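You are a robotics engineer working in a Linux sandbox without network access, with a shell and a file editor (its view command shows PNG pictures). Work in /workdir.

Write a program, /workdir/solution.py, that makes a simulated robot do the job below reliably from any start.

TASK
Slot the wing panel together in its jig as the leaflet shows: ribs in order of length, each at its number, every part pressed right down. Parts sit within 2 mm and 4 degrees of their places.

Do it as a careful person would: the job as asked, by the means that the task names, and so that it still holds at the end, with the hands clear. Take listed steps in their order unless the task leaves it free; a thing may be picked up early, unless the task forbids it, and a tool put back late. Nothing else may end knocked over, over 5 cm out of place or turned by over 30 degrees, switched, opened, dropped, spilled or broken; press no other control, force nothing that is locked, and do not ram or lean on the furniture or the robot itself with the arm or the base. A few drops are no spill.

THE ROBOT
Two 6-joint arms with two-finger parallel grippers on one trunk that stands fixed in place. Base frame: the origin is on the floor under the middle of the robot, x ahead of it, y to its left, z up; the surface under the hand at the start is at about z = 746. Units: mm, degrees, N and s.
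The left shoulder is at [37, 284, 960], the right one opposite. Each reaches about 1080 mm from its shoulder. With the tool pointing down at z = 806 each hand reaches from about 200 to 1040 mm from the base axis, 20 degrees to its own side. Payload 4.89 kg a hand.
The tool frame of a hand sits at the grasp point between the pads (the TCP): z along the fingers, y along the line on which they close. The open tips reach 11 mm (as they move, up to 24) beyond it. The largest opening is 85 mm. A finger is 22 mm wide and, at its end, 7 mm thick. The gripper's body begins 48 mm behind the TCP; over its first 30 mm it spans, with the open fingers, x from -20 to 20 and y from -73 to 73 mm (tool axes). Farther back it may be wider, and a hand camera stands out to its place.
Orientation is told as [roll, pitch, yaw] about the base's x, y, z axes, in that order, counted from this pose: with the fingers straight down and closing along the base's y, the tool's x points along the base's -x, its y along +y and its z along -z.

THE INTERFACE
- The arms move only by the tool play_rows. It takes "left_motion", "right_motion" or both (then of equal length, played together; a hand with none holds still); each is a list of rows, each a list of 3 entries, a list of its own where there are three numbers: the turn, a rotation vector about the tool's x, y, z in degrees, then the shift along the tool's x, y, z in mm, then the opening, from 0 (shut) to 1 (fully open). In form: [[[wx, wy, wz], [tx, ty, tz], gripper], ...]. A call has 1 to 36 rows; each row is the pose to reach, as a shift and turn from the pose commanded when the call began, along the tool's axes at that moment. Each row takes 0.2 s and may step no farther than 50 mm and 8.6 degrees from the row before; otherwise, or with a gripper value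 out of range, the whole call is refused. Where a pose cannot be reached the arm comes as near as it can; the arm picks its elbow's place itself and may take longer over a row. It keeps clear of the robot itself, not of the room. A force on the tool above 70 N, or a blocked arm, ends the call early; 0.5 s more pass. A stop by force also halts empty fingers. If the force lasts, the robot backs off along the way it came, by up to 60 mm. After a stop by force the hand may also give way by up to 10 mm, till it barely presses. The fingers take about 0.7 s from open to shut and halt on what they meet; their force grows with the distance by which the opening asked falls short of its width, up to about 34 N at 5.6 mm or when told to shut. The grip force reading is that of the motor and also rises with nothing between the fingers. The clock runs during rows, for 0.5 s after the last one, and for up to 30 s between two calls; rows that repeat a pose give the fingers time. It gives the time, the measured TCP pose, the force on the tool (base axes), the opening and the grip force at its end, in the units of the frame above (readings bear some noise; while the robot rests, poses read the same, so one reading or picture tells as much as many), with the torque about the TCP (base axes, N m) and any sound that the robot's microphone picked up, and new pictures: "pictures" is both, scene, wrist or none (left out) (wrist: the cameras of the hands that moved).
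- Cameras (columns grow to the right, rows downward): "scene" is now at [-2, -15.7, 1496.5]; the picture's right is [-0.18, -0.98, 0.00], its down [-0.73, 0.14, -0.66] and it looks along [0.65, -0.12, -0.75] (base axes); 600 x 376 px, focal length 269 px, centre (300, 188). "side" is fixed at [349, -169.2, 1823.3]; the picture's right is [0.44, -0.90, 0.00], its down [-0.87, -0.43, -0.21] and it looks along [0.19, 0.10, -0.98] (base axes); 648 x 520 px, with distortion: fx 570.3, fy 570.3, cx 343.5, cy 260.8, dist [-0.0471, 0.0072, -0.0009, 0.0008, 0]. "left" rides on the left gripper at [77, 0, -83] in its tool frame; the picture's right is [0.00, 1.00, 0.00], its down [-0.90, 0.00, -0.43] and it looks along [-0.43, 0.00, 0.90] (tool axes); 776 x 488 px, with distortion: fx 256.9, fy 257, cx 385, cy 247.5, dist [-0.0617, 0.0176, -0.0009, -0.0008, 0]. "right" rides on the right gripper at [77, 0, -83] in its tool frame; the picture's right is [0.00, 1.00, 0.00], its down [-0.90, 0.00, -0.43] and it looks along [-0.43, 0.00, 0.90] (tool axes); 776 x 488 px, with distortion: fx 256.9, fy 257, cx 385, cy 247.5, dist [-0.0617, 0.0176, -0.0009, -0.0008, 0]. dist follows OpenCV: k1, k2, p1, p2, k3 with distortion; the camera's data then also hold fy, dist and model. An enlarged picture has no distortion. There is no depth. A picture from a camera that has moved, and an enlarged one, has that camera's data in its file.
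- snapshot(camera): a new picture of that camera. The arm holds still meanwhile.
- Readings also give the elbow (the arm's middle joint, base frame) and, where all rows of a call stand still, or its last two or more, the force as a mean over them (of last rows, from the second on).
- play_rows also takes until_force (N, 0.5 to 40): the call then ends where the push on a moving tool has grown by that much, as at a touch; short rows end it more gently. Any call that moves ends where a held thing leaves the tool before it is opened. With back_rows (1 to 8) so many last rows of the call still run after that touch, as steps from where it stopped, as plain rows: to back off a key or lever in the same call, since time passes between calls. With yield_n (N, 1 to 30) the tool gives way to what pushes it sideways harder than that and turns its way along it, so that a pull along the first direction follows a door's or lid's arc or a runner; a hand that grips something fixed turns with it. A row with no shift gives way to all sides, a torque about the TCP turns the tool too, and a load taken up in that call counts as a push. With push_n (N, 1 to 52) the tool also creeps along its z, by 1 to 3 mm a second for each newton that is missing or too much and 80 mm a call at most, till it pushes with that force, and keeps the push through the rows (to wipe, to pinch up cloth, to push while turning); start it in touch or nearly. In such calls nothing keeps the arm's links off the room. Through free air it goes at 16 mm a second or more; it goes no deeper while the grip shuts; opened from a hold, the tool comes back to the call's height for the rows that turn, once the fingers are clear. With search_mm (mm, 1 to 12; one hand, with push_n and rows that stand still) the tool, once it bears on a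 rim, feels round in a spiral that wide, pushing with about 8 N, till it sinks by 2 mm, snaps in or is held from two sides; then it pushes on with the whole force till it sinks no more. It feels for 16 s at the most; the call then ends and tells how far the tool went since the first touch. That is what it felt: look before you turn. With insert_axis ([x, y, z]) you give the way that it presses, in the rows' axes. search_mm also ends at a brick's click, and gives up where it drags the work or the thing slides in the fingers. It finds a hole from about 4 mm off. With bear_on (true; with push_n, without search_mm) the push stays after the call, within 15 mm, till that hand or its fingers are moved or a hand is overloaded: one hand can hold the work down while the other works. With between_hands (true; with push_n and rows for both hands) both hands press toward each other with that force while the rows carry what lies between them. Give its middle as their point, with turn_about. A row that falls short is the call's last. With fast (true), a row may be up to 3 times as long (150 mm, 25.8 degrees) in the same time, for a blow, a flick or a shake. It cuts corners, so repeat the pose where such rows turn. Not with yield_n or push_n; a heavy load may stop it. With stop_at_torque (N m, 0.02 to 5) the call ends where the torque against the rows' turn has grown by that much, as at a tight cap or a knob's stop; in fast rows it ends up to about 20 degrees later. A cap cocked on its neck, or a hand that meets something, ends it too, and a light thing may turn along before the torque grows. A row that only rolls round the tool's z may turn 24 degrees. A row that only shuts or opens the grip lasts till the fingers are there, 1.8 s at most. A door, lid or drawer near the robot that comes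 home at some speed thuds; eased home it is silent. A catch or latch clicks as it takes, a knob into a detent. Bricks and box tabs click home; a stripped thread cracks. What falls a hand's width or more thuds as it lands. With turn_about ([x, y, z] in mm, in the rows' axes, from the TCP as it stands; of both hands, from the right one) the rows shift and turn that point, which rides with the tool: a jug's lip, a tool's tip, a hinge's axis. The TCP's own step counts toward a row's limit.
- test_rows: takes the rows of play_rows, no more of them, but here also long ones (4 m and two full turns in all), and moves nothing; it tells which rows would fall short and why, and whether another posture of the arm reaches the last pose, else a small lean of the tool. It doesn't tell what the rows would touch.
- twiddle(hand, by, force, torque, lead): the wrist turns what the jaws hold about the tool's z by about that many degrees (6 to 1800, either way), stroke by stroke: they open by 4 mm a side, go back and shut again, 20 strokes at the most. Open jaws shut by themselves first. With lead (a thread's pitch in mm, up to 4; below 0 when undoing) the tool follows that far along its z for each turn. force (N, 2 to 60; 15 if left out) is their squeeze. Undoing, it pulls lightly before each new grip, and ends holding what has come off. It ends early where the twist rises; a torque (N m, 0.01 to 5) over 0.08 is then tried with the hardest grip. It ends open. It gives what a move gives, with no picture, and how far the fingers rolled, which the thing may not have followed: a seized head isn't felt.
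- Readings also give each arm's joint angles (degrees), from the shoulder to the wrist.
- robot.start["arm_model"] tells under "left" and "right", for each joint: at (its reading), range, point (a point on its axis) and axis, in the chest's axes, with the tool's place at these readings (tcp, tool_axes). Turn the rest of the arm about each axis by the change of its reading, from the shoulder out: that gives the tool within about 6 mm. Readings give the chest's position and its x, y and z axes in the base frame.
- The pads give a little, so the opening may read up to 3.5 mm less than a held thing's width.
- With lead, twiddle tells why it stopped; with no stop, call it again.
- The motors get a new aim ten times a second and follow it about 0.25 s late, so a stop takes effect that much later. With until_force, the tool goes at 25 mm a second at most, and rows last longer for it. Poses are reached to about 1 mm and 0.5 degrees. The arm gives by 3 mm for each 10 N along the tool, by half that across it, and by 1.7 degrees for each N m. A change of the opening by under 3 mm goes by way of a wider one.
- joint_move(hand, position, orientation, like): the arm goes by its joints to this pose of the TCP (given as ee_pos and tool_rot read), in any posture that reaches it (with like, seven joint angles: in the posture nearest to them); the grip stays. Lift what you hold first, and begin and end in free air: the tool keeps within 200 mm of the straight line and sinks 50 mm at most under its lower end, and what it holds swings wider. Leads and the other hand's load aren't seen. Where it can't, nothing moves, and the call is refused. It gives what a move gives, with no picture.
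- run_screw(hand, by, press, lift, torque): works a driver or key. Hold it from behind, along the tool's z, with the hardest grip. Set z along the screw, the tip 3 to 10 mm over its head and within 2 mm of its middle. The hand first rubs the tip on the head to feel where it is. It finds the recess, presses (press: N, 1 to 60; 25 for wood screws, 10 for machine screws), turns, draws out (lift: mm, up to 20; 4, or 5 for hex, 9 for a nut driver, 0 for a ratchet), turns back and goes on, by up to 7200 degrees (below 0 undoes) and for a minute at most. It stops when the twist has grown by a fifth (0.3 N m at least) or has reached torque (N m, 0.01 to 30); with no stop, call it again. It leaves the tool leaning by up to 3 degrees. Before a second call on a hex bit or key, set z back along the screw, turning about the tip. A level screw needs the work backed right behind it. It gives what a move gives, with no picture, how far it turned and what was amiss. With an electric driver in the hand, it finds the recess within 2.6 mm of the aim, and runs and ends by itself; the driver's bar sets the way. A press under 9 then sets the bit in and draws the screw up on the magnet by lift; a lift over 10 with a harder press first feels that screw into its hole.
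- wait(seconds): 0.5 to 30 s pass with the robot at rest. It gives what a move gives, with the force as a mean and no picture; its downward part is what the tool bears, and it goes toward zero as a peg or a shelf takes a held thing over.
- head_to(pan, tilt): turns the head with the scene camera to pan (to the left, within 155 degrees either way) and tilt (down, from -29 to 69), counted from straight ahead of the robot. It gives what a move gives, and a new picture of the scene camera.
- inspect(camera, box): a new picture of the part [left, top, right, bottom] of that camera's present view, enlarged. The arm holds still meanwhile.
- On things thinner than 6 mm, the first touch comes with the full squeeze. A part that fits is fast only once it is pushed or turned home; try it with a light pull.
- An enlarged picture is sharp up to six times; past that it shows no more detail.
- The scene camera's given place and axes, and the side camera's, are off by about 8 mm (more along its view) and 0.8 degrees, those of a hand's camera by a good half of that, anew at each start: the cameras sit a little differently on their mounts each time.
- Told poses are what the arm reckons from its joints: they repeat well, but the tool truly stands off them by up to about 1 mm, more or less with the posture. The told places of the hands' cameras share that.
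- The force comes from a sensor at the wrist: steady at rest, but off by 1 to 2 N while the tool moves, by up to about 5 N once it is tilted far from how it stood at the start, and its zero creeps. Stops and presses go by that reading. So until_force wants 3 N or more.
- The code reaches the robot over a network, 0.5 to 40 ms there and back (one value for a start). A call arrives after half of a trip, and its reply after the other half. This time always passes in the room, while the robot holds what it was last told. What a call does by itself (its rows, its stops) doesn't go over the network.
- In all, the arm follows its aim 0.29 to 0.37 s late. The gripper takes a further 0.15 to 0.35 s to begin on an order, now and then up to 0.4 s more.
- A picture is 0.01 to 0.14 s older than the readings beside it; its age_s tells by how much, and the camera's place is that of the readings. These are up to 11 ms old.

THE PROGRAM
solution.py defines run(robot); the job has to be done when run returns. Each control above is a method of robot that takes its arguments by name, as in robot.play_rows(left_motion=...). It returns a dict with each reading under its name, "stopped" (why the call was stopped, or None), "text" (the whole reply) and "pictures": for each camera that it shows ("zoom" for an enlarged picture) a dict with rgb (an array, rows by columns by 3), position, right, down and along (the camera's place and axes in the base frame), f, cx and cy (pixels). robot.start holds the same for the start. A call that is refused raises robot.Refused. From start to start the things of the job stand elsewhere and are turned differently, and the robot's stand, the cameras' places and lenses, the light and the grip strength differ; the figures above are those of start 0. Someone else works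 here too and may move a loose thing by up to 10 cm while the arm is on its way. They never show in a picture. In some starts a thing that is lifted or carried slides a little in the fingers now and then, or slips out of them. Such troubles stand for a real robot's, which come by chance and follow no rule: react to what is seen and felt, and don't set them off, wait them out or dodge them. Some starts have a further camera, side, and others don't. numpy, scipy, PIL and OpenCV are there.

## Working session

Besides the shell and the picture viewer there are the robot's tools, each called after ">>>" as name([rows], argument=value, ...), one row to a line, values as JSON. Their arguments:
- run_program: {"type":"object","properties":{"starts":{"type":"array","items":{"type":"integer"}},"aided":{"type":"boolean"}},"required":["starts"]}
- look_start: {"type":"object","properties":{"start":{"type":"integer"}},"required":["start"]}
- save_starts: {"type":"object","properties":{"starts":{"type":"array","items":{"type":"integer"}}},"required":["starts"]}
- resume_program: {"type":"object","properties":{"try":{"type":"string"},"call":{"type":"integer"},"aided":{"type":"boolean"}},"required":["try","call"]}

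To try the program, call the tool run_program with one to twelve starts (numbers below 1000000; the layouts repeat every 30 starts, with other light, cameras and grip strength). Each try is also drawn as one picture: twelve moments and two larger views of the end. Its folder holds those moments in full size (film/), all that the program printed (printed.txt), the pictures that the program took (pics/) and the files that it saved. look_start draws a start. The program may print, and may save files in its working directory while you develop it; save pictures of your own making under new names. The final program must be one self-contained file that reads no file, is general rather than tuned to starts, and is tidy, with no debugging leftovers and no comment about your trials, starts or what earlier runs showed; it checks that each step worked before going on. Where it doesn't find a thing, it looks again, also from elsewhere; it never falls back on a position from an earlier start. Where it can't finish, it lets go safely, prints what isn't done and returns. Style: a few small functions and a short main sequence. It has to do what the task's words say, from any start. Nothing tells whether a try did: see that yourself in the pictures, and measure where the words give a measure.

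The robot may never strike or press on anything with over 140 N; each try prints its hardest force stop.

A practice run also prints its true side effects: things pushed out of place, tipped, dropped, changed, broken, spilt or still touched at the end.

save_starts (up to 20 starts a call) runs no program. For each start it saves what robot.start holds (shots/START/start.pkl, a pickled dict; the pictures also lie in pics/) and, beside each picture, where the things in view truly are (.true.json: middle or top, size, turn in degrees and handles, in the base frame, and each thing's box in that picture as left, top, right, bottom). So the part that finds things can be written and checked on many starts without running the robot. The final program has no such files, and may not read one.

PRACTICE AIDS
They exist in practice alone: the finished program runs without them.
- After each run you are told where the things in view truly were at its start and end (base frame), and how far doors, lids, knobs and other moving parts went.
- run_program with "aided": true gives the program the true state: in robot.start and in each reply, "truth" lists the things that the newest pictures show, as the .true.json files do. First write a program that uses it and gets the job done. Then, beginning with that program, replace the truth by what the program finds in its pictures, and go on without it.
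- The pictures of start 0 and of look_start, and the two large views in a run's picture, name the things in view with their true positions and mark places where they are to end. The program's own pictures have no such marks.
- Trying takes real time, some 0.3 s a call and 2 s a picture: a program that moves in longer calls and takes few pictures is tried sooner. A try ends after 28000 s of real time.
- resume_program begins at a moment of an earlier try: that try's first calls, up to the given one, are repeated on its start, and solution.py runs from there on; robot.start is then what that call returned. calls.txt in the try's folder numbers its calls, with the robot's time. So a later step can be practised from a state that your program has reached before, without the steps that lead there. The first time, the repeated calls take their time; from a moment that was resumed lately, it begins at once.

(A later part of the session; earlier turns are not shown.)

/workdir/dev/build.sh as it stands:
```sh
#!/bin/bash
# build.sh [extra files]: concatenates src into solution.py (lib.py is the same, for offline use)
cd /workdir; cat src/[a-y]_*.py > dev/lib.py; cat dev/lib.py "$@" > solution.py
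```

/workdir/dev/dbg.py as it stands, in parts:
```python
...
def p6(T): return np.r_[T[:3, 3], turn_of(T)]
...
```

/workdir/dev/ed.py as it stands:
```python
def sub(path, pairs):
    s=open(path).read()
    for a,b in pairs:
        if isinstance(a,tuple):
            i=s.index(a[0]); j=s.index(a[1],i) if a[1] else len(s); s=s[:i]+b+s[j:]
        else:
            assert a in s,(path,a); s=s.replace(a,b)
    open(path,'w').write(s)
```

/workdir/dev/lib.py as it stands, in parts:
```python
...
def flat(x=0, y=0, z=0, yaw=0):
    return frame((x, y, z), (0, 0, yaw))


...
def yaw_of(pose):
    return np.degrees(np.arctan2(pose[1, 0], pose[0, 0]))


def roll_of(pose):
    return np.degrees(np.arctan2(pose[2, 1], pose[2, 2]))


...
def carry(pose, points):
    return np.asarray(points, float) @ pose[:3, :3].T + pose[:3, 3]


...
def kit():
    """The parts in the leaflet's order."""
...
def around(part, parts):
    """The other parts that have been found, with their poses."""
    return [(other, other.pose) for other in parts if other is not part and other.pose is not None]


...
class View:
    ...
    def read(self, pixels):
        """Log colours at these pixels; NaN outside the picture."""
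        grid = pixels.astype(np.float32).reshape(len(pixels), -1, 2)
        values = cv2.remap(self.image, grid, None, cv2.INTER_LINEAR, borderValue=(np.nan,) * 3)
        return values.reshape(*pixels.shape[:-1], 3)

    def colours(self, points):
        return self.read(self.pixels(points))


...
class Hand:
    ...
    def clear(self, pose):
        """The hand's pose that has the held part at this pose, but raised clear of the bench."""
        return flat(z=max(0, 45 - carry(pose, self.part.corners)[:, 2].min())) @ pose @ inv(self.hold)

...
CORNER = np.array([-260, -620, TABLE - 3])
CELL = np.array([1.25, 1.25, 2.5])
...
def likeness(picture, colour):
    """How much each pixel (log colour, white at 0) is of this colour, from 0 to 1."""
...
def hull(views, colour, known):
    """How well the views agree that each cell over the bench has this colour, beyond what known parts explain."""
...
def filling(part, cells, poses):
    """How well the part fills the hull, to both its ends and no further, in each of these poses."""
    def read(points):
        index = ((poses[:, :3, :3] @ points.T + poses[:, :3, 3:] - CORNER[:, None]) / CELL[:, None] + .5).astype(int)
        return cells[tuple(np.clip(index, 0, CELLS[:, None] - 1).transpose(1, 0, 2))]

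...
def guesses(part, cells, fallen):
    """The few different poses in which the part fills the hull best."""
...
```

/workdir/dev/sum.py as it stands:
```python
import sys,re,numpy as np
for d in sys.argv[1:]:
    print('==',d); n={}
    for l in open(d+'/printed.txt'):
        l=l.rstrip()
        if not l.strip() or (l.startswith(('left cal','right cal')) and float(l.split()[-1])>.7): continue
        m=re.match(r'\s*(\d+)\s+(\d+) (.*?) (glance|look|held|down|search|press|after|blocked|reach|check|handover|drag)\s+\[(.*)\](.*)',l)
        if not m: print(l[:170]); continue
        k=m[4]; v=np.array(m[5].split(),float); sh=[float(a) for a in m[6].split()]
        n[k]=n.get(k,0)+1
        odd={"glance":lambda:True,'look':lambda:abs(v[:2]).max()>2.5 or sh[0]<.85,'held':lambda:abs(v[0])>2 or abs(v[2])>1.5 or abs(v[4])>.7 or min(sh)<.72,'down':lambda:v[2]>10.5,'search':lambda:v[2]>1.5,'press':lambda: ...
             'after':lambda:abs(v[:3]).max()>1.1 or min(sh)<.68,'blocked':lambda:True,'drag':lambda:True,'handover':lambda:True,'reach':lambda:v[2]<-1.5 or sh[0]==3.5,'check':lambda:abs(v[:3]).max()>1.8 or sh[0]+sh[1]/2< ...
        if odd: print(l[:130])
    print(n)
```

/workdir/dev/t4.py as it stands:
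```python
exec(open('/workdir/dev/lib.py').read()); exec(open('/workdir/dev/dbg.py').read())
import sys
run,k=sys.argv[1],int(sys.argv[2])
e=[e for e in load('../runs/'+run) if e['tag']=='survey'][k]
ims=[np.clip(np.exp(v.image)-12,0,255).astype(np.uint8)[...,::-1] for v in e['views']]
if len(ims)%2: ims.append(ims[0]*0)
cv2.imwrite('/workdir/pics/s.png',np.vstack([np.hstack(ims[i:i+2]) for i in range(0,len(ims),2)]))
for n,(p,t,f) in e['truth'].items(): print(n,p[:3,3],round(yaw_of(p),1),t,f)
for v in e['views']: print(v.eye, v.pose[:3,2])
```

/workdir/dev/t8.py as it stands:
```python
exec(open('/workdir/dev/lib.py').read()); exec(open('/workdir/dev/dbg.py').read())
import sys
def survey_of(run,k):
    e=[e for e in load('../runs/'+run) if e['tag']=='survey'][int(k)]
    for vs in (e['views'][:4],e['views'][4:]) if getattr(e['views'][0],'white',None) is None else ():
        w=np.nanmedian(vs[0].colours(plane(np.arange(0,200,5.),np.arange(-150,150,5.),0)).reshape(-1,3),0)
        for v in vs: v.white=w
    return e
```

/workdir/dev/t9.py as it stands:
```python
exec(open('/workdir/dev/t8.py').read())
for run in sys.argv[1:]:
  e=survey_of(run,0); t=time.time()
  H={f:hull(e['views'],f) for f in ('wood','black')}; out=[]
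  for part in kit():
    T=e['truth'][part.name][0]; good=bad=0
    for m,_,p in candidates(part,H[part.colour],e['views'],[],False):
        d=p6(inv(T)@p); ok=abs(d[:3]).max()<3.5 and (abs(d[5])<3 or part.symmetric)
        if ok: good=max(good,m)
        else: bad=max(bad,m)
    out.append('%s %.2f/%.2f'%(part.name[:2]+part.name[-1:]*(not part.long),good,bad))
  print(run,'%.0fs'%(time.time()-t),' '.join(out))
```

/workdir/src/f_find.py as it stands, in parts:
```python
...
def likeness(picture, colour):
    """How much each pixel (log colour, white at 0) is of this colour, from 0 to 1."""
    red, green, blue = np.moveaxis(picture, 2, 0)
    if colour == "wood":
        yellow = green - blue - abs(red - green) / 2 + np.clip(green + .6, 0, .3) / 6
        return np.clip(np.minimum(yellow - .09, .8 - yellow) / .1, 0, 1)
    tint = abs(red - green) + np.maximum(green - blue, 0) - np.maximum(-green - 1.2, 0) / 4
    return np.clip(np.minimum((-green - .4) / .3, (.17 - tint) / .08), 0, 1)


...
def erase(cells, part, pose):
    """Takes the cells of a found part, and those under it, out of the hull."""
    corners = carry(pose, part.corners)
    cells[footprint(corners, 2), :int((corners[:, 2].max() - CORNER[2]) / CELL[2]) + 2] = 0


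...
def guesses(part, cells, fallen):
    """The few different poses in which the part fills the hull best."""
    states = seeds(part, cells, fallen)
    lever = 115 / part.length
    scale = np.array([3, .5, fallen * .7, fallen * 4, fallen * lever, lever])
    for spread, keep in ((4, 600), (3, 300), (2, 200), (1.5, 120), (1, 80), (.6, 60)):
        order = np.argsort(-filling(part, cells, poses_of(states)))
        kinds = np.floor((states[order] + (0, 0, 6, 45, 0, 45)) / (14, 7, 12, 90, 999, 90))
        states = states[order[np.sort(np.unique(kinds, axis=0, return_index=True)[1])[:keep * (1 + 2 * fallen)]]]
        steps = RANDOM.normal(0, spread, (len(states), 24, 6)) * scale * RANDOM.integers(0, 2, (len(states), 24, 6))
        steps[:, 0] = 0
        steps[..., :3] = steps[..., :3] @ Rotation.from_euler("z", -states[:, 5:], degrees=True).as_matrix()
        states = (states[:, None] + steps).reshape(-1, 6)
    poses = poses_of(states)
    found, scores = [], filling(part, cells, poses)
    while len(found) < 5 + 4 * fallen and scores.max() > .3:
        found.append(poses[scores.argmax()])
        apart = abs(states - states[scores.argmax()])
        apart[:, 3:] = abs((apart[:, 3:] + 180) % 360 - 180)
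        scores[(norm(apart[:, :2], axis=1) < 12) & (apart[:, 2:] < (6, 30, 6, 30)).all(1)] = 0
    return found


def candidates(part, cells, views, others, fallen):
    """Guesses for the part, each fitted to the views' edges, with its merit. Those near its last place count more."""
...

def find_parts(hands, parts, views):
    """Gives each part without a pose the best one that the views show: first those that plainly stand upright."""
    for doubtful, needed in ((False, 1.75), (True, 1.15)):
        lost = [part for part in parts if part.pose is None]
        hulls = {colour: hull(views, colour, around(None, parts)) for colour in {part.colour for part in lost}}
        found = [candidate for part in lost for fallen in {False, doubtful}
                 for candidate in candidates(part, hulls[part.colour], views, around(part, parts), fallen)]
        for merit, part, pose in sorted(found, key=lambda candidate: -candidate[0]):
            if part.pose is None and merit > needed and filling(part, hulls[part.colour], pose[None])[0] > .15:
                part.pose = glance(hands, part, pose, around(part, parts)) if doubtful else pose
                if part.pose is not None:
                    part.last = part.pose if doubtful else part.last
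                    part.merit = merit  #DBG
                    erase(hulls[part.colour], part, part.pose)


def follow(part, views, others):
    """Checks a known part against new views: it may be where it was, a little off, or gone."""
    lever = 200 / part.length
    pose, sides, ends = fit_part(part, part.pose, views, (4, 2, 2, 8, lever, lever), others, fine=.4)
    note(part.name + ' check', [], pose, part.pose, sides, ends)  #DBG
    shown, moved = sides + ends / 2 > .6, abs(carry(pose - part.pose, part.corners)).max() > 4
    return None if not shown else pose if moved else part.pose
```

```bash
cd /workdir; cp solution.py dev/good2.py; python dev/sum.py runs/031_start57 runs/031_start46 runs/031_start34
```

```text
== runs/031_start57
  28    96 leading edge glance    [ 0.05 -0.24 -0.2  -0.04 -0.06 -0.08] 1.00 1.00
  FOUND leading edge 2.05 [ 178.36 -451.19  -12.08] [   2.53    0.12 -169.69] [ 177.55 -448.94  -12.13] (0, [740.0, 752.0])
   ways [1.47, 1.29]
   ways [1.29, 1.28, 1.3, 1.04, 1.02, 1.0, 1.16, 1.07, 0.98, 0.97]
   ways [1.45, 1.29]
   ways [1.46, 1.2, 1.36, 1.07, 1.2, 1.08, 1.2, 0.9]
  90   214 leading edge held      [ 0.19 -0.69 -2.05  0.3   0.16 -0.33] 0.99 1.00
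   ways [1.49, 0.83, 1.1, 1.18, 0.89, 1.17, 1.03, 1.05]
   ways [1.46, 0.61, 0.88, 0.87]
 294   585 top spar reach         [-0.53  0.35 -9.17  0.1  -0.1  -0.08] 7.82 4.00 19.00
 297   589 top spar reach         [ 0.07  1.24 -3.87  0.1  -0.1   0.42] 6.74 4.00 -19.00
   ways [1.49, 1.22]
The wing panel is together.
real 1084 in calls with/without pictures [(100, 240), (229, 746)]
{'glance': 1, 'look': 31, 'reach': 16, 'held': 14, 'down': 14, 'press': 14, 'after': 14, 'search': 4, 'check': 14}
== runs/031_start46
  28    96 rib 8 glance           [-0.32 -0.18  1.05 -0.    0.23 -0.04] 1.00 1.00
   ways [1.46, 1.27]
  49   133 rear spar reach        [-0.7   0.61 -4.87 -0.4  -0.1   0.31] 5.00 4.00 0.00
   ways [1.46, 1.23]
   ways [1.49, 0.65, 0.88, 1.1, 1.04, 1.12, 0.98, 1.02]
   ways [1.49, 0.72, 0.77, 0.85]
 218   436 rib 6 after            [-0.12 -0.38 -0.    0.15 -0.11  0.28] 0.91 0.48
   ways [1.45, 0.61, 1.44, 0.66, 0.51]
   ways [1.46, 1.17]
The wing panel is together.
real 1066 in calls with/without pictures [(96, 209), (221, 764)]
{'glance': 1, 'look': 28, 'reach': 14, 'held': 14, 'down': 14, 'press': 14, 'after': 14, 'search': 6, 'check': 14}
== runs/031_start34
  28    96 rib 4 glance           [-0.59 -0.59  1.45 -0.3   0.28  0.07] 1.00 0.93
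  30    98 rib 9 glance           [-0.27 -0.18  1.44 -0.3   0.31  0.  ] 1.00 0.88
  32    99 rib 6 glance           [-0.38 -0.36  1.42 -0.3   0.32  0.08] 1.00 0.93
  34   101 rib 8 glance           [-0.39 -0.5   1.63 -0.3   0.32  0.13] 1.00 0.92
  36   103 rib 1 glance           [-0.62 -0.09  2.03 -0.3   0.4   0.11] 1.00 0.93
  38   105 top spar glance        [   1.64   -4.24    0.61   -0.14  -25.75 -177.85] 0.98 0.73
  FOUND rib 1 1.94 [ 41.52 388.84   2.03] [-0.3  0.4  0. ] [ 43.18 387.62  -0.55] (0, [752.0, 782.0])
  FOUND top spar 1.50 [ 119.48 -298.21   16.51] [-164.44    1.56   -0.23] [ 120.92 -295.42   -0.55] (0, [752.0, 772.0])
   [55 t=140.4] stopped in row 15 (right hand): the held thing left the tool; the commanded pose is now the measured one []
DROP at [ 26.35 -23.62  45.  ] from [ 120.01 -232.24    0.  ] opening 0.0
the main spar slipped out of the fingers
TROUBLE 56 real 333
  70   159 rib 1 check            [ 0.42 -0.2  -2.03 -0.39 -0.29  0.1 ] 0.90 0.67
  72   182 main spar glance       [ 0.12 -1.48  0.23 -4.76 -0.02  0.11] 0.99 0.98
  FOUND main spar 2.03 [  31.49 -107.77    7.9 ] [-94.2    1.8   46.57] [  26.02 -103.37   -0.55] (92, [752.0, 766.0])
   ways [1.36, 1.37, 1.33, 1.23, 1.35, 1.24, 1.24, 1.23, 1.16, 1.18]
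  78   193 main spar reach        [-0.06 -0.82 -0.18 -0.21  0.05  0.16] 3.50 18.22 62.00
   ways [1.36, 1.23]
  87   210 main spar handover     [ 0.44  0.   -0.46  0.12 -0.09 -0.13]
   ways [1.43, 1.25]
   ways [1.28, 1.33, 1.31, 1.14, 0.98, 0.99, 1.18, 1.1, 1.05, 1.02]
   ways [1.35, 1.16]
   ways [1.43, 0.73, 1.1, 1.27, 1.06, 1.22, 1.1, 1.15]
   ways [1.5, 0.83, 0.71, 1.04]
   ways [1.39, 1.39, 1.39, 0.74, 0.73]
   ways [1.45, 0.76, 1.45, 0.61, 0.66]
 256   510 rib 5 held             [ 0.13 -0.64 -0.37 -0.35  2.7   0.  ] 0.84 0.99
   ways [1.46, 0.83, 0.96, 0.63, 0.59]
   ways [1.43, 0.8, 0.73, 0.55, 0.58]
   ways [1.36, 1.37, 0.85, 0.68, 0.69]
DROP at [ 42.63 334.71  45.09] from [ 42.23 334.75   0.39] opening 0.0
the rib 9 slipped out of the fingers
TROUBLE 330 real 1116
 344   650 leading edge check     [-0.12  0.92 -2.11  5.25  0.02 -0.01] 0.76 0.65
 344   650 top spar check         [ 2.32  2.25  1.91 -8.51  0.6  -0.6 ] 0.62 0.41
 346   666 rib 9 glance           [-0.08  1.71 -0.01 -2.7  -0.07  0.6 ] 0.90 0.91
  FOUND rib 9 1.96 [ 41.63 325.36  10.31] [ 90.95   0.24 -20.81] [ 43.17 316.72   5.45] (90, [758.0, 762.0])
   ways [1.28, 1.28, 1.27, 0.86, 0.91]
 352   675 rib 9 reach            [ 0.34  0.34 -1.76 -0.    0.06 -0.07] 3.50 13.21 38.60
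 359   688 rib 9 held             [ 0.25  0.97 -2.44  6.43 -2.46 -0.74] 0.85 0.84
 361   692 rib 9 handover         [ 0.25  0.15  0.11 -0.05  0.36 -0.02]
   ways [1.34, 1.33, 0.85, 1.14, 1.08, 1.45, 0.94, 1.45, 1.29, 1.0]
 382   732 top spar look          [  -2.25   -5.96   -1.9     1.    -10.73 -179.39] 0.95 1.00
 384   737 top spar reach         [ 0.19  0.39 -6.81 -0.1   0.09  0.03] 3.50 4.07 88.00
 387   741 top spar reach         [-0.92 -0.12 -6.57  0.3   0.09  0.03] 3.50 4.07 75.00
 390   746 top spar reach         [ 0.29 -0.01 -7.07  0.3  -0.01  0.03] 3.50 4.07 101.00
 393   750 top spar reach         [-0.36  0.18 -0.99 -0.1  -0.01  0.03] 3.50 4.07 62.00
 399   762 top spar held          [-2.1   0.13  0.3  -1.57 -0.12  0.03] 0.97 0.00
   ways [0.97, 0.74]
the top spar was not recognised in the fingers
TROUBLE 399 real 1335
 418   796 leading edge check     [ 0.    0.85 -1.87  4.77 -0.12  0.02] 0.75 0.75
 418   796 top spar check         [-3.09  0.23  2.47  0.27  0.73  0.18] 0.77 0.74
   ways [1.48, 1.16, 0.8, 1.11, 0.81, 1.36, 1.05, 1.18, 0.84, 0.91]
 424   811 top spar reach         [ 0.23  0.23 -1.51  0.2   0.07  0.07] 3.50 4.00 88.00
   [426 t=814.6] stopped in row 5 (right hand): the held thing left the tool; the commanded pose is now the measured one []
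DROP at [-100.41    2.2    61.36] from [-100.41    2.1     4.36] opening 0.0
the top spar slipped out of the fingers
TROUBLE 427 real 1411
  FOUND top spar 2.04 [-100.94    2.05  -12.  ] [  0.     0.   -89.96] [-99.92   0.7  -12.55] (0, [740.0, 760.0])
   ways [1.46, 1.44, 1.22, 0.81, 1.09, 1.22, 0.96, 0.91, 1.01, 0.82]
   [449 t=858.1] stopped in row 5 (right hand): the held thing left the tool; the commanded pose is now the measured one []
DROP at [-100.64    2.75   45.17] from [-101.26    2.65  -11.23] opening 0.0
the top spar slipped out of the fingers
TROUBLE 450 real 1469
  FOUND top spar 1.94 [-101.25    1.58  -12.  ] [  0.     0.   -89.83] [-99.92   0.7  -12.55] (0, [740.0, 760.0])
   ways [1.47, 1.45, 1.21, 0.81, 1.12, 1.23, 1.03, 1.06, 0.86, 0.82]
   ways [1.48, 1.25]
The wing panel is together.
real 1591 in calls with/without pictures [(170, 364), (330, 1017)]
{'glance': 8, 'look': 43, 'reach': 23, 'check': 80, 'held': 17, 'handover': 2, 'down': 14, 'press': 14, 'after': 14, 'search': 5}
```

```bash
cd /workdir/dev; sed -i 's/H={f:hull(e\[.views.\],f) for/H={f:hull(e["views"],f,[]) for/' t9.py; python t9.py 031_start34 031_start46 031_start57 030_start13 030_start49; python t4.py 031_start34 0 >/dev/null; grep cal ../runs/031_start34/printed.txt
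```

```text
031_start34 34s ma 1.90/1.89 re 2.10/1.56 le 1.94/1.69 tr 2.07/1.63 ri1 0.00/1.66 ri2 2.09/1.61 ri3 2.19/1.54 ri4 0.00/1.59 ri5 2.08/1.68 ri6 0.00/1.78 ri7 2.12/1.62 ri8 0.00/1.70 ri9 0.00/1.70 to 0.00/1.35
031_start46 39s ma 2.02/1.52 re 1.88/1.65 le 2.06/1.89 tr 2.25/1.94 ri1 2.09/1.59 ri2 2.17/1.68 ri3 2.30/1.82 ri4 2.16/1.62 ri5 2.23/1.69 ri6 2.18/1.69 ri7 2.19/1.70 ri8 0.00/1.69 ri9 2.12/1.67 to 2.24/1.71
031_start57 38s ma 2.02/1.84 re 2.36/1.55 le 0.00/1.88 tr 2.22/1.76 ri1 2.11/1.64 ri2 2.16/1.78 ri3 2.31/1.85 ri4 2.23/1.90 ri5 2.20/1.72 ri6 2.16/1.86 ri7 2.22/1.71 ri8 2.17/1.87 ri9 2.11/1.72 to 2.01/1.54
030_start13 39s ma 1.98/1.66 re 2.13/1.66 le 1.92/1.60 tr 2.06/1.81 ri1 2.09/1.69 ri2 2.19/1.87 ri3 2.29/1.78 ri4 2.19/1.85 ri5 2.18/1.75 ri6 2.12/1.80 ri7 2.22/1.71 ri8 2.03/1.73 ri9 2.10/1.77 to 2.08/1.57
030_start49 38s ma 1.96/1.79 re 2.30/1.59 le 0.00/1.78 tr 2.13/1.84 ri1 2.01/1.69 ri2 2.21/1.75 ri3 2.25/1.90 ri4 2.15/1.89 ri5 2.21/1.73 ri6 2.12/1.79 ri7 2.27/1.74 ri8 2.14/1.83 ri9 2.20/1.72 to 2.16/1.65
right cal [638.92 -78.64 752.55] 0.03 [0.76 3.57 2.29] [ 0.22 -0.56 -0.07] 0.79
left cal [640.31 -80.54 751.3 ] 0.01 [-2.14 -1.01 -2.75] [ 0.12  0.44 -0.05] 0.75
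real 1591 in calls with/without pictures [(170, 364), (330, 1017)]
```

View /workdir/pics/s.png

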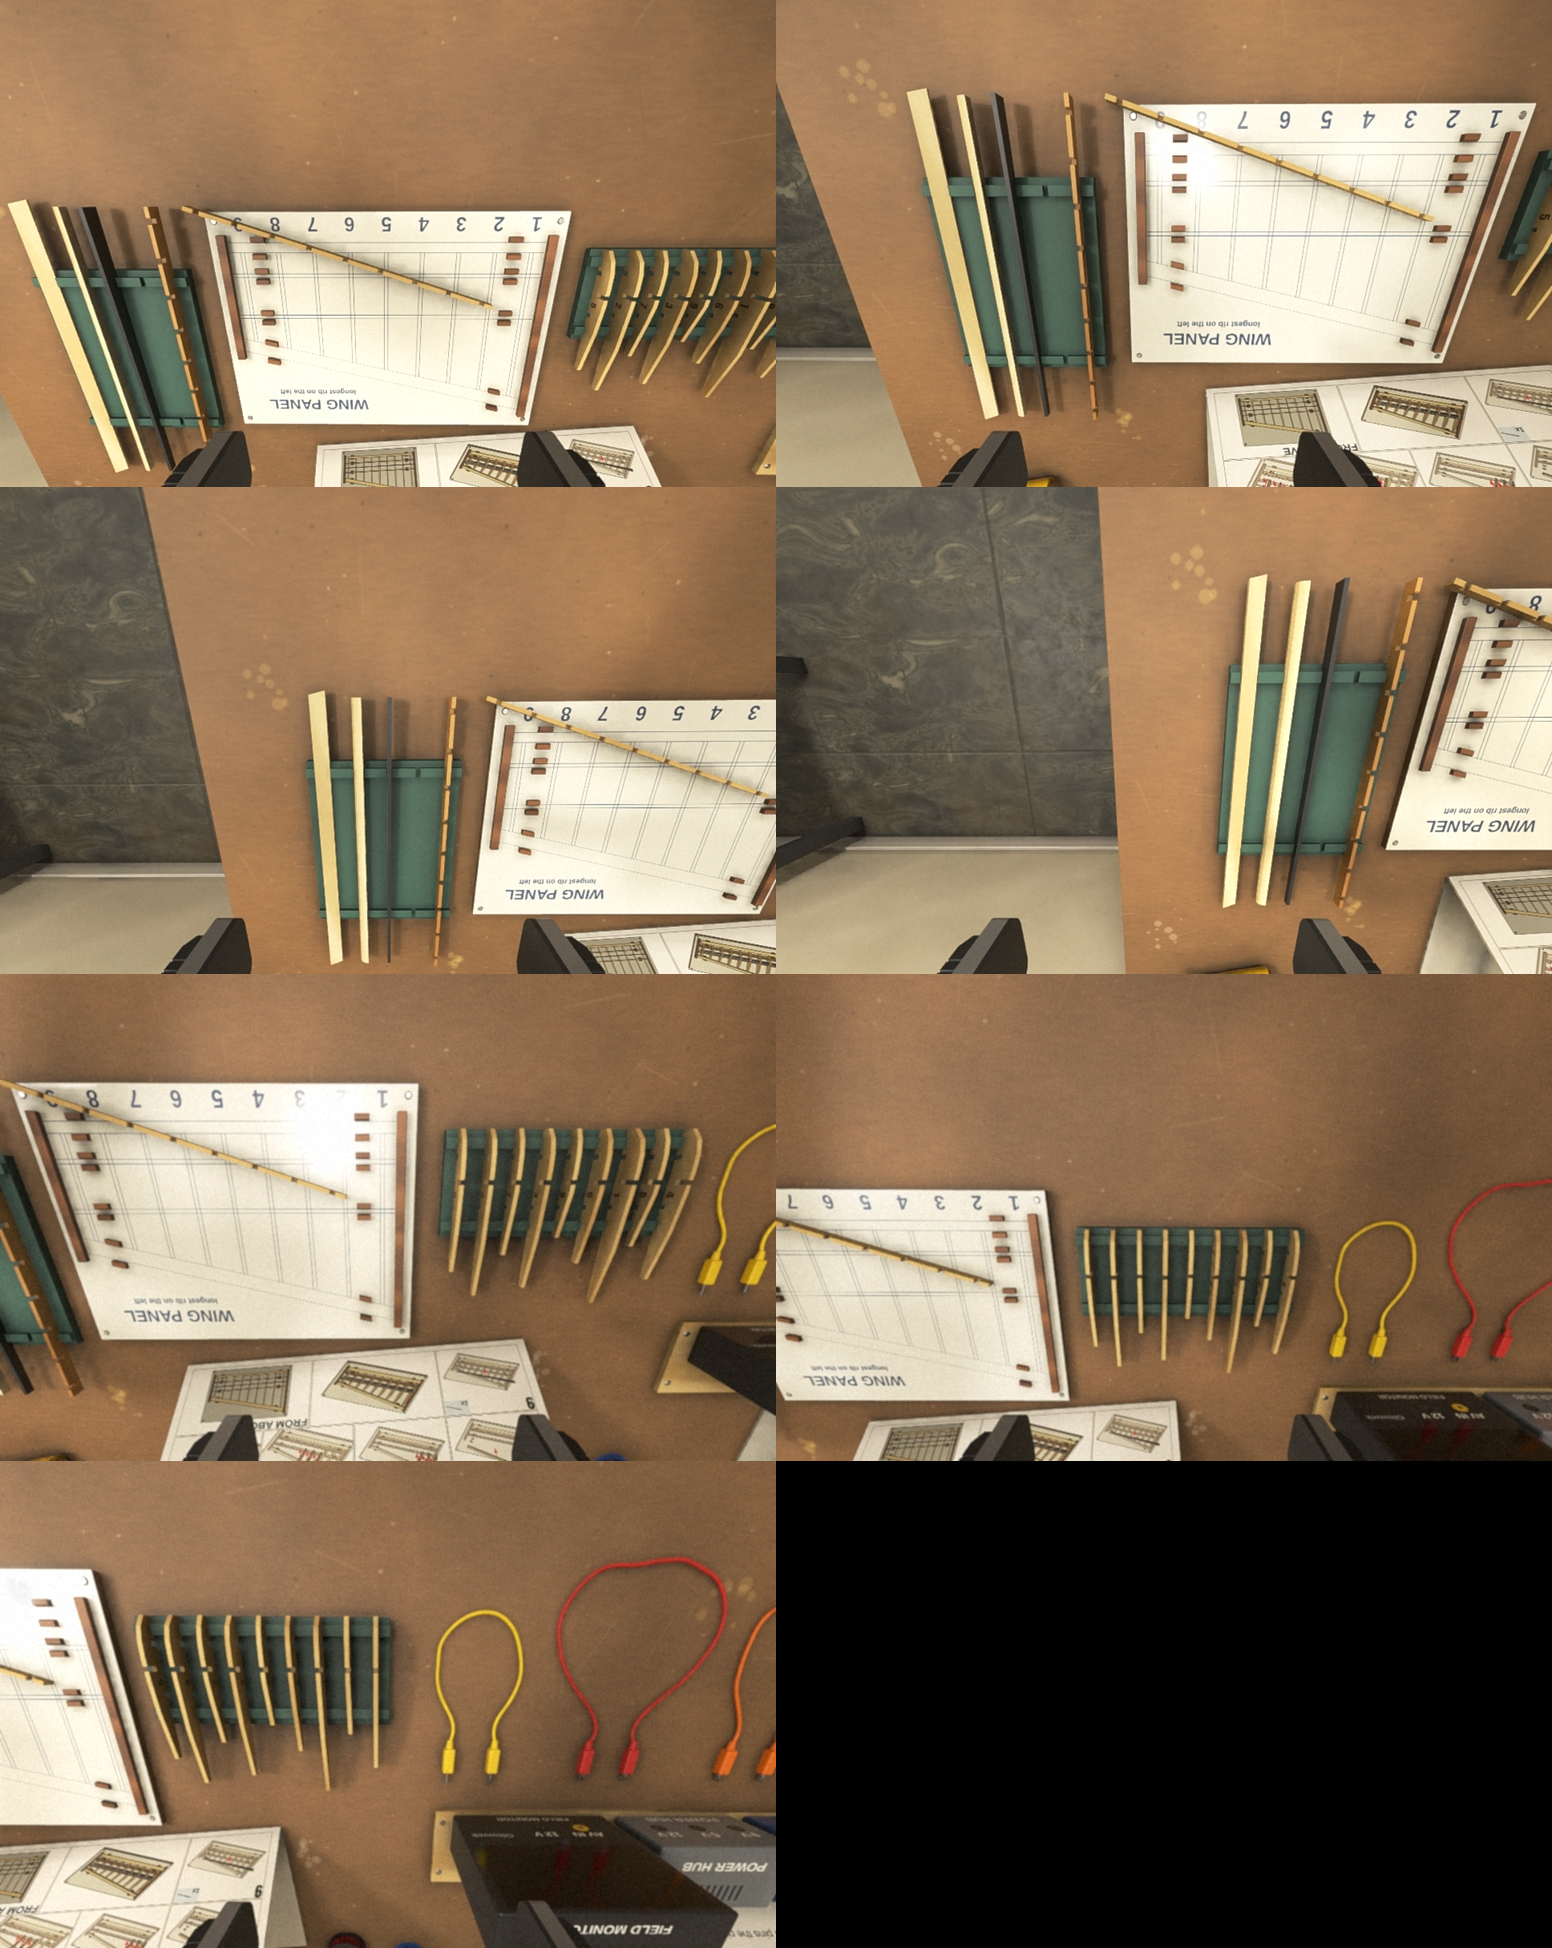

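```bash
cd /workdir/dev; cat > t19.py <<'EOF'
exec(open('/workdir/dev/t8.py').read())
e=survey_of(sys.argv[1],0); K={p.name:p for p in kit()}
H={c:hull(e['views'],c,[]) for c in ('wood','black')}
for n in ('top spar','rib 1','rib 8','rib 9','rib 3'):
    p=K[n]; T=e['truth'][n][0]; h=H[p.colour]
    near_=np.array([flat(z=-T[2,3])@T@flat(dx,dy) for dx in range(-3,4) for dy in np.arange(-2,2.1,.5)])
    print(n,'true',T[:3,3],'fill',filling(p,h,near_).max(), 'seeds area',(h.max(2)>.4).sum())
    for g in guesses(p,h,False): print('    ',g[:3,3],round(yaw_of(g)),filling(p,h,g[None]))
im=np.vstack([H[c].max(2) for c in H]); cv2.imwrite('/workdir/pics/s.png',(im*255).astype(np.uint8))
EOF
python t19.py 031_start34
```

```text
top spar true [ 120.92 -295.42   -0.55] fill 0.5069543446441245 seeds area 44485
     [  55.88 -294.23    0.  ] -180 [0.64]
     [  41.65 -294.09    0.  ] -180 [0.59]
     [ 182.2  -294.26    0.  ] -1 [0.56]
     [ 181.37 -293.84    0.  ] 179 [0.55]
     [  90.96 -294.68    0.  ] -180 [0.53]
rib 1 true [ 43.18 387.62  -0.55] fill 0.6583094922886236 seeds area 80267
     [ -6.44 -83.05   0.  ] -107 [0.8]
     [ -30.43 -158.63    0.  ] 73 [0.79]
     [18.51 -2.78  0.  ] 72 [0.79]
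     [ 40.3  253.77   0.  ] 0 [0.78]
     [42.16 72.1   0.  ] -107 [0.78]
rib 8 true [ 42.69 414.62  -0.55] fill 0.7667320744609087 seeds area 80267
     [ -13.47 -104.97    0.  ] 70 [0.9]
     [ -1.95 -70.63   0.  ] 71 [0.88]
     [ -24.26 -140.24    0.  ] -110 [0.88]
     [ -30.26 -159.62    0.  ] 71 [0.87]
     [37.34 55.87  0.  ] 73 [0.86]
rib 9 true [ 43.15 333.62  -0.55] fill 0.8639179665879526 seeds area 80267
     [ -0.27 -62.85   0.  ] 70 [0.9]
     [ -30.41 -159.44    0.  ] 73 [0.89]
     [ -27.91 -150.81    0.  ] -108 [0.89]
     [42.68 73.5   0.  ] -107 [0.89]
     [ 41.96 336.26   0.  ] 0 [0.89]
rib 3 true [ 43.14 306.62  -0.55] fill 0.765023498952714 seeds area 80267
     [ -29.98 -158.43    0.  ] 73 [0.83]
     [ -12.11 -100.73    0.  ] -107 [0.82]
     [ 43.68 308.8    0.  ] 0 [0.8]
     [41.84 70.68  0.  ] -108 [0.8]
     [23.93 14.19  0.  ] 72 [0.79]
```

View /workdir/pics/s.png

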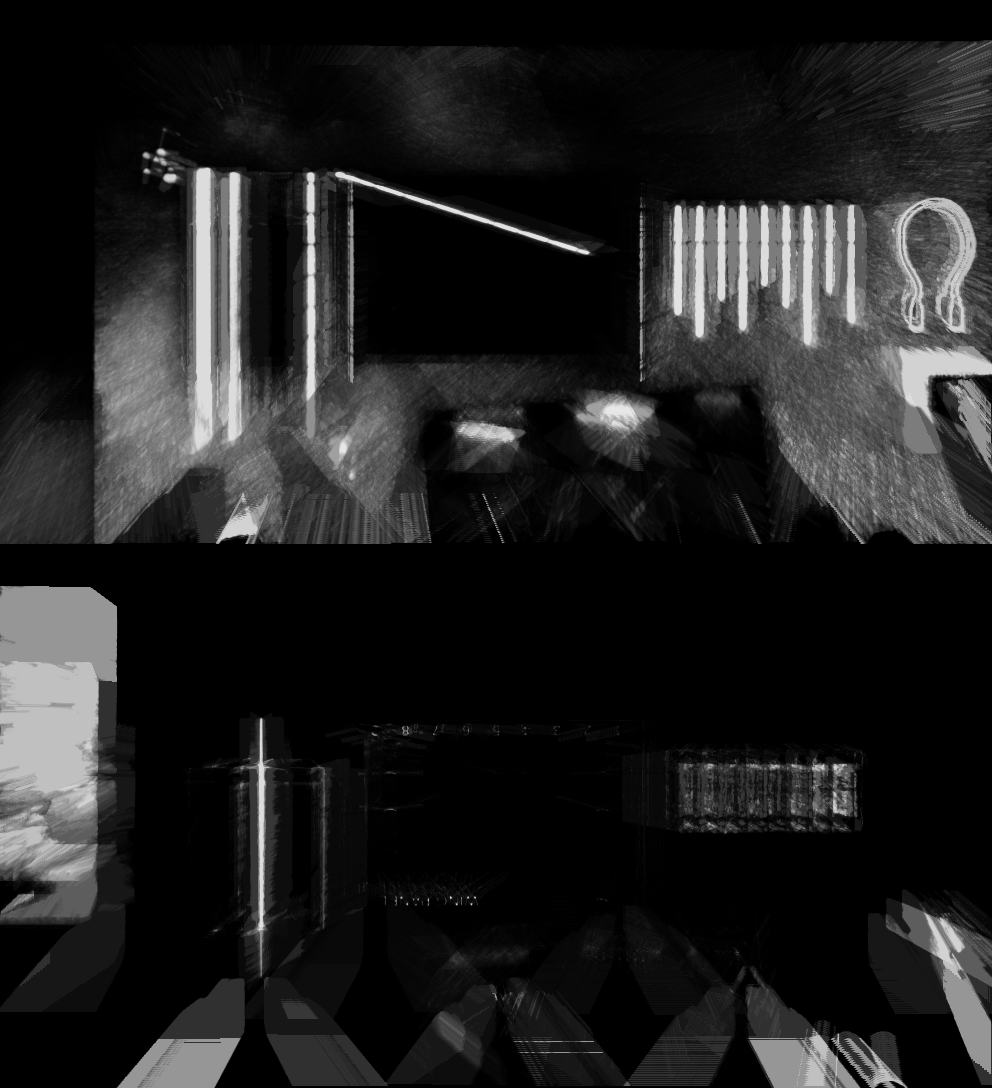

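```bash
cd /workdir/dev; cat > t19.py <<'EOF'
exec(open('/workdir/dev/t8.py').read())
ims=[]
for run in sys.argv[1:]:
    e=survey_of(run,0); K={p.name:p for p in kit()}
    h=hull(e['views'],'black',[]); p=K['top spar']; T=e['truth'][p.name][0]
    j=int(round((T[1,3]+1-CORNER[1])/CELL[1])); side=h[100:480,j-1:j+2].max(1).T[::-1]; top=h[100:480,j-12:j+13,8].T
    ims+= [cv2.resize(side,None,fx=3,fy=4,interpolation=0),cv2.resize(top,None,fx=3,fy=3,interpolation=0)]
    for v in e['views'][:4]:
        c=v.colours(carry(T@flat(1,-1),[[x,0,8] for x in (-160,-130,-60,0,60,130,160)]))-v.white
        print(run,np.c_[c[:,1],c[:,0]-c[:,1],c[:,1]-c[:,2]].T.round(2).tolist(), likeness(c[None],'black'))
cv2.imwrite('/workdir/pics/s.png',(np.vstack(ims)*255).astype(np.uint8))
EOF
python t19.py 031_start34 031_start46 030_start13 | sed 's/\([0-9]\.[0-9][0-9]\)[0-9]*/\1/g'
```

```text
031_start34 [[-1.58, -1.76, -1.87, -1.86, -1.91, -2.00, -1.90], [0.10, 0.14, -0.07, -0.07, -0.05, 0.15, 0.17], [0.10, 0.11, 0.05, 0.07, 0.05, 0.15, 0.17]] [[0.91 0.68 1.   1.   1.   0.58 0.14]]
031_start34 [[-1.24, -1.27, -1.54, -1.83, -1.95, -1.76, -1.59], [0.05, 0.07, -0.03, -0.05, -0.05, 0.15, 0.18], [0.01, 0.0, 0.02, 0.07, 0.09, 0.18, 0.18]] [[1. 1. 1. 1. 1. 0. 0.]]
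031_start34 [[-1.27, -1.22, -1.16, -1.12, -1.12, -0.95, -0.93], [0.20, 0.10, -0.02, -0.00, -0.00, 0.01, 0.03], [0.15, 0.10, 0.0, -0.00, -0.00, -0.0, -0.00]] [[0. 0. 1. 1. 1. 1. 1.]]
031_start34 [[-1.33, -1.44, -1.54, -1.58, -1.61, -1.52, -1.48], [0.09, 0.10, -0.07, -0.10, -0.14, 0.15, 0.15], [0.00, 0.07, 0.03, 0.02, 0.09, 0.09, 0.07]] [[1.   0.49 1.   1.   0.5  0.14 0.32]]
031_start46 [[-1.90, -1.94, -2.06, -2.08, -2.08, -2.04, -2.0], [0.12, 0.09, -0.09, -0.12, -0.10, 0.10, 0.09], [0.10, 0.15, -0.00, 0.02, -0.03, 0.11, 0.12]] [[1. 1. 1. 1. 1. 1. 1.]]
031_start46 [[-1.23, -1.28, -1.72, -1.90, -1.77, -1.55, -1.48], [0.03, 0.05, -0.07, -0.10, -0.09, 0.12, 0.15], [0.00, 0.01, -0.02, 0.00, -0.00, 0.14, 0.15]] [[1. 1. 1. 1. 1. 0. 0.]]
031_start46 [[-1.10, -1.08, -1.01, -1.01, -1.0, -0.87, -0.83], [0.10, 0.09, -0.05, -0.02, -0.05, 0.0, 0.0], [0.03, -0.0, -0.07, -0.09, -0.07, -0.07, -0.07]] [[0.39 1.   1.   1.   1.   1.   1.  ]]
031_start46 [[-1.10, -1.12, -1.23, -1.37, -1.57, -1.49, -1.39], [0.01, 0.00, -0.03, -0.07, -0.11, 0.07, 0.09], [-0.05, -0.05, -0.07, -0.05, -0.05, 0.00, 0.00]] [[1. 1. 1. 1. 1. 1. 1.]]
030_start13 [[-1.82, -1.92, -2.09, -2.05, -2.07, -2.04, -2.01], [0.10, 0.11, -0.11, -0.14, -0.14, 0.14, 0.15], [0.07, 0.09, 0.02, 0.00, 0.07, 0.14, 0.10]] [[1. 1. 1. 1. 1. 1. 1.]]
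030_start13 [[-1.44, -1.49, -1.72, -1.87, -1.97, -1.77, -1.69], [0.07, 0.07, -0.09, -0.09, -0.14, 0.15, 0.15], [0.01, 0.01, -0.0, 0.03, 0.07, 0.17, 0.15]] [[1. 1. 1. 1. 1. 0. 0.]]
030_start13 [[-1.27, -1.28, -1.25, -1.21, -1.20, -1.03, -1.01], [0.12, 0.09, -0.01, -0.03, -0.05, 0.00, 0.01], [0.10, 0.05, -0.05, -0.03, -0.05, -0.02, -0.03]] [[0.   0.55 1.   1.   1.   1.   1.  ]]
030_start13 [[-1.41, -1.39, -1.39, -1.5, -1.72, -1.77, -1.69], [0.05, 0.01, -0.03, -0.05, -0.07, 0.09, 0.10], [0.01, -0.02, -0.05, -0.02, -0.00, 0.07, 0.10]] [[1. 1. 1. 1. 1. 1. 1.]]
```

View /workdir/pics/s.png

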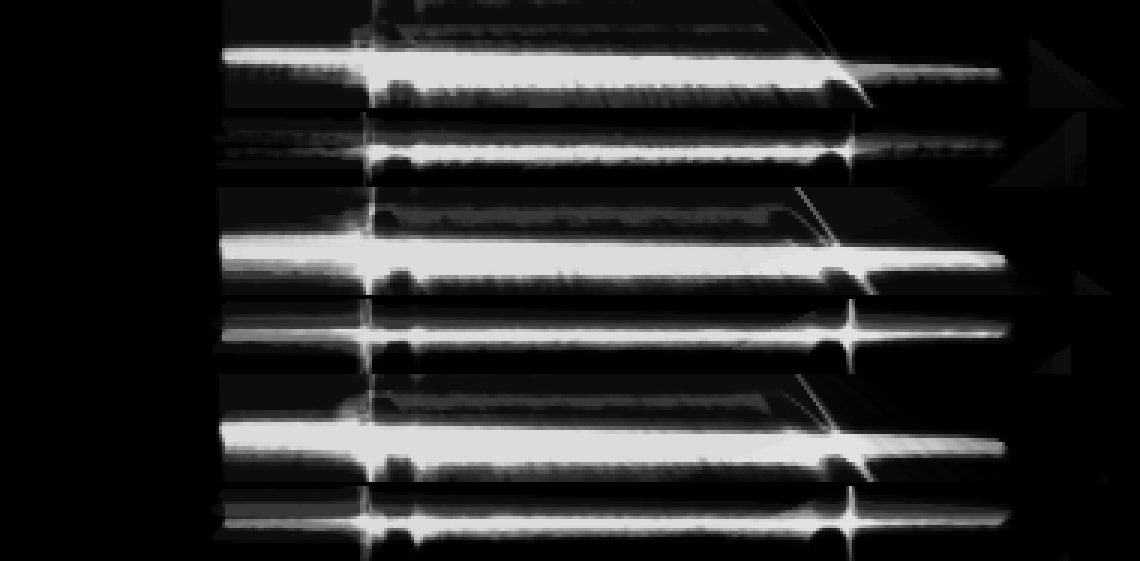

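```bash
cd /workdir && nproc && cat > /tmp/e.py <<'EOF'
exec(open('/workdir/dev/ed.py').read())
sub('/workdir/src/f_find.py',[
("""    tint = abs(red - green) + np.maximum(green - blue, 0) - np.maximum(-green - 1.2, 0) / 4
    return np.clip(np.minimum((-green - .4) / .3, (.17 - tint) / .08), 0, 1)""",
"""    tint = np.maximum(red - green, 2 * (green - red)) + np.maximum(green - blue, 0) - np.maximum(-green - 1.2, 0) / 4
    return np.clip(np.minimum((-green - .4) / .3, (.33 - tint) / .1), 0, 1)"""),
("while len(found) < 5 + 4 * fallen and","while len(found) < 9 and"),
(('def find_parts','def follow'),'''def find_parts(hands, parts, views):
    """Gives each part without a pose the best one that the views show: first those that plainly stand upright."""
    for shortest, doubtful in ((200, False), (0, False), (0, False), (0, True)):
        lost = [part for part in parts if part.pose is None and part.length > shortest]
        hulls = {colour: hull(views, colour, around(None, parts)) for colour in {part.colour for part in lost}}
        found = [candidate for part in lost for fallen in {False, doubtful}
                 for candidate in candidates(part, hulls[part.colour], views, around(part, parts), fallen)]
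        for merit, part, pose in sorted(found, key=lambda candidate: -candidate[0]):
            cells = hulls[part.colour]
            if part.pose is None and merit > (1.15 if doubtful else 1.8) and filling(part, cells, pose[None])[0] > .15:
                part.pose = glance(hands, part, pose, around(part, parts)) if doubtful else pose
                if part.pose is not None:
                    part.last = part.pose if doubtful else part.last
                    part.merit = merit  #DBG
                    erase(cells, part, part.pose)


''')])
EOF
python /tmp/e.py; dev/build.sh; cd dev; cat > t20.py <<'EOF'
exec(open('/workdir/dev/t8.py').read())
G=[]
def glance(hands,part,pose,others): G.append(part.name); return pose
for run in sys.argv[1:]:
    e=survey_of(run,0); parts=kit(); t=time.time(); G.clear(); find_parts(None,parts,e['views']); out=[]
    for p in parts:
        if p.pose is None: out.append(p.name+' LOST'); continue
        d=p6(inv(e['truth'][p.name][0])@p.pose); ok=abs(d[:3]).max()<3.5 and (abs(d[3:]).max()<3 or p.symmetric and abs(roll_of(p.pose))<3)
        out.append('%s%.2f'%('' if ok else p.name+' WRONG'+str(d),p.merit))
    print(run,'%.0fs'%(time.time()-t),' '.join(out),G,flush=True)
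EOF
ls ../runs | grep -E "^0(19|20|21|23|24|25|30|31)" | OMP_NUM_THREADS=1 OPENBLAS_NUM_THREADS=1 xargs -P 4 -n 1 timeout 500 python t20.py 2>&1 | cut -c1-220
```

```text
2
Traceback (most recent call last):
  File "/workdir/dev/t20.py", line 5, in <module>
    e=survey_of(run,0); parts=kit(); t=time.time(); G.clear(); find_parts(None,parts,e['views']); out=[]
  File "<string>", line 4, in survey_of
IndexError: list index out of range
019_start25 104s 2.02 2.12 1.97 2.16 2.10 2.26 2.27 2.30 2.25 2.17 2.23 2.28 2.14 2.15 []
Traceback (most recent call last):
  File "/workdir/dev/t20.py", line 5, in <module>
    e=survey_of(run,0); parts=kit(); t=time.time(); G.clear(); find_parts(None,parts,e['views']); out=[]
  File "<string>", line 4, in survey_of
IndexError: list index out of range
019_start6 116s 2.06 2.26 2.27 2.30 2.22 2.26 2.33 2.31 2.25 2.28 2.33 2.24 2.22 2.33 []
020_start10 122s 2.13 2.28 2.17 2.10 2.18 2.26 2.31 2.27 2.31 2.26 2.39 2.27 2.24 2.37 []
020_start19 166s 2.10 2.25 leading edge WRONG[ -0.18  -5.14   5.99 -81.67  -0.15   0.43]1.85 2.31 2.14 2.23 2.21 2.18 2.24 2.18 2.14 2.11 2.12 2.37 ['leading edge']
020_start22 81s 2.04 2.15 1.99 2.04 1.98 2.12 2.22 2.18 2.19 2.14 2.25 2.19 2.18 2.17 []
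Traceback (most recent call last):
  File "/workdir/dev/t20.py", line 5, in <module>
    e=survey_of(run,0); parts=kit(); t=time.time(); G.clear(); find_parts(None,parts,e['views']); out=[]
  File "<string>", line 4, in survey_of
  File "<string>", line 58, in load
FileNotFoundError: [Errno 2] No such file or directory: '../runs/021_start0/views.pkl'
020_start23 84s 2.02 2.13 2.05 2.16 2.12 2.22 2.24 2.28 2.32 2.23 2.31 2.21 2.17 2.14 []
Traceback (most recent call last):
  File "/workdir/dev/t20.py", line 5, in <module>
    e=survey_of(run,0); parts=kit(); t=time.time(); G.clear(); find_parts(None,parts,e['views']); out=[]
  File "<string>", line 4, in survey_of
IndexError: list index out of range
020_start27 131s 2.03 2.22 1.95 2.16 2.11 2.21 2.23 2.24 2.25 2.11 2.20 2.09 2.09 1.70 ['top spar']
020_start8 100s 2.13 2.09 2.13 2.31 2.23 2.27 2.28 2.31 2.28 2.28 2.30 2.24 2.25 2.39 []
024_start14 101s 1.99 2.21 2.01 2.19 2.13 2.15 2.30 2.18 2.24 2.20 2.22 2.07 2.18 2.26 []
025_start5 84s 1.87 2.02 2.16 2.26 2.09 2.11 2.25 2.15 2.24 2.14 2.12 2.03 2.07 2.22 []
023_start1 150s 1.91 2.05 leading edge WRONG[ -0.2   -5.94   7.03  -0.06 127.94 126.53]1.84 1.90 1.98 2.11 2.20 2.03 2.12 2.02 2.09 1.99 2.00 2.01 ['leading edge']
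030_start13 93s 2.00 2.12 1.93 2.05 2.09 2.19 2.30 2.19 2.17 2.13 2.24 2.02 2.10 2.34 []
030_start49 178s 1.94 2.30 leading edge WRONG[   0.12   -6.73    7.13 -115.05   -0.52    0.29]1.88 2.13 2.02 2.22 2.25 2.15 2.21 2.12 2.27 2.14 2.21 2.42 ['leading edge']
031_start34 141s 1.90 2.10 1.94 2.07 1.93 2.08 2.18 2.06 2.08 2.03 2.14 1.99 2.03 2.14 []
031_start46 143s 2.01 1.87 2.07 2.23 2.07 2.16 2.29 2.15 2.22 2.17 2.21 2.01 2.12 2.36 []
031_start57 128s 2.01 2.35 1.99 2.22 2.11 2.16 2.31 2.22 2.21 2.19 2.22 2.16 2.10 2.13 []
```

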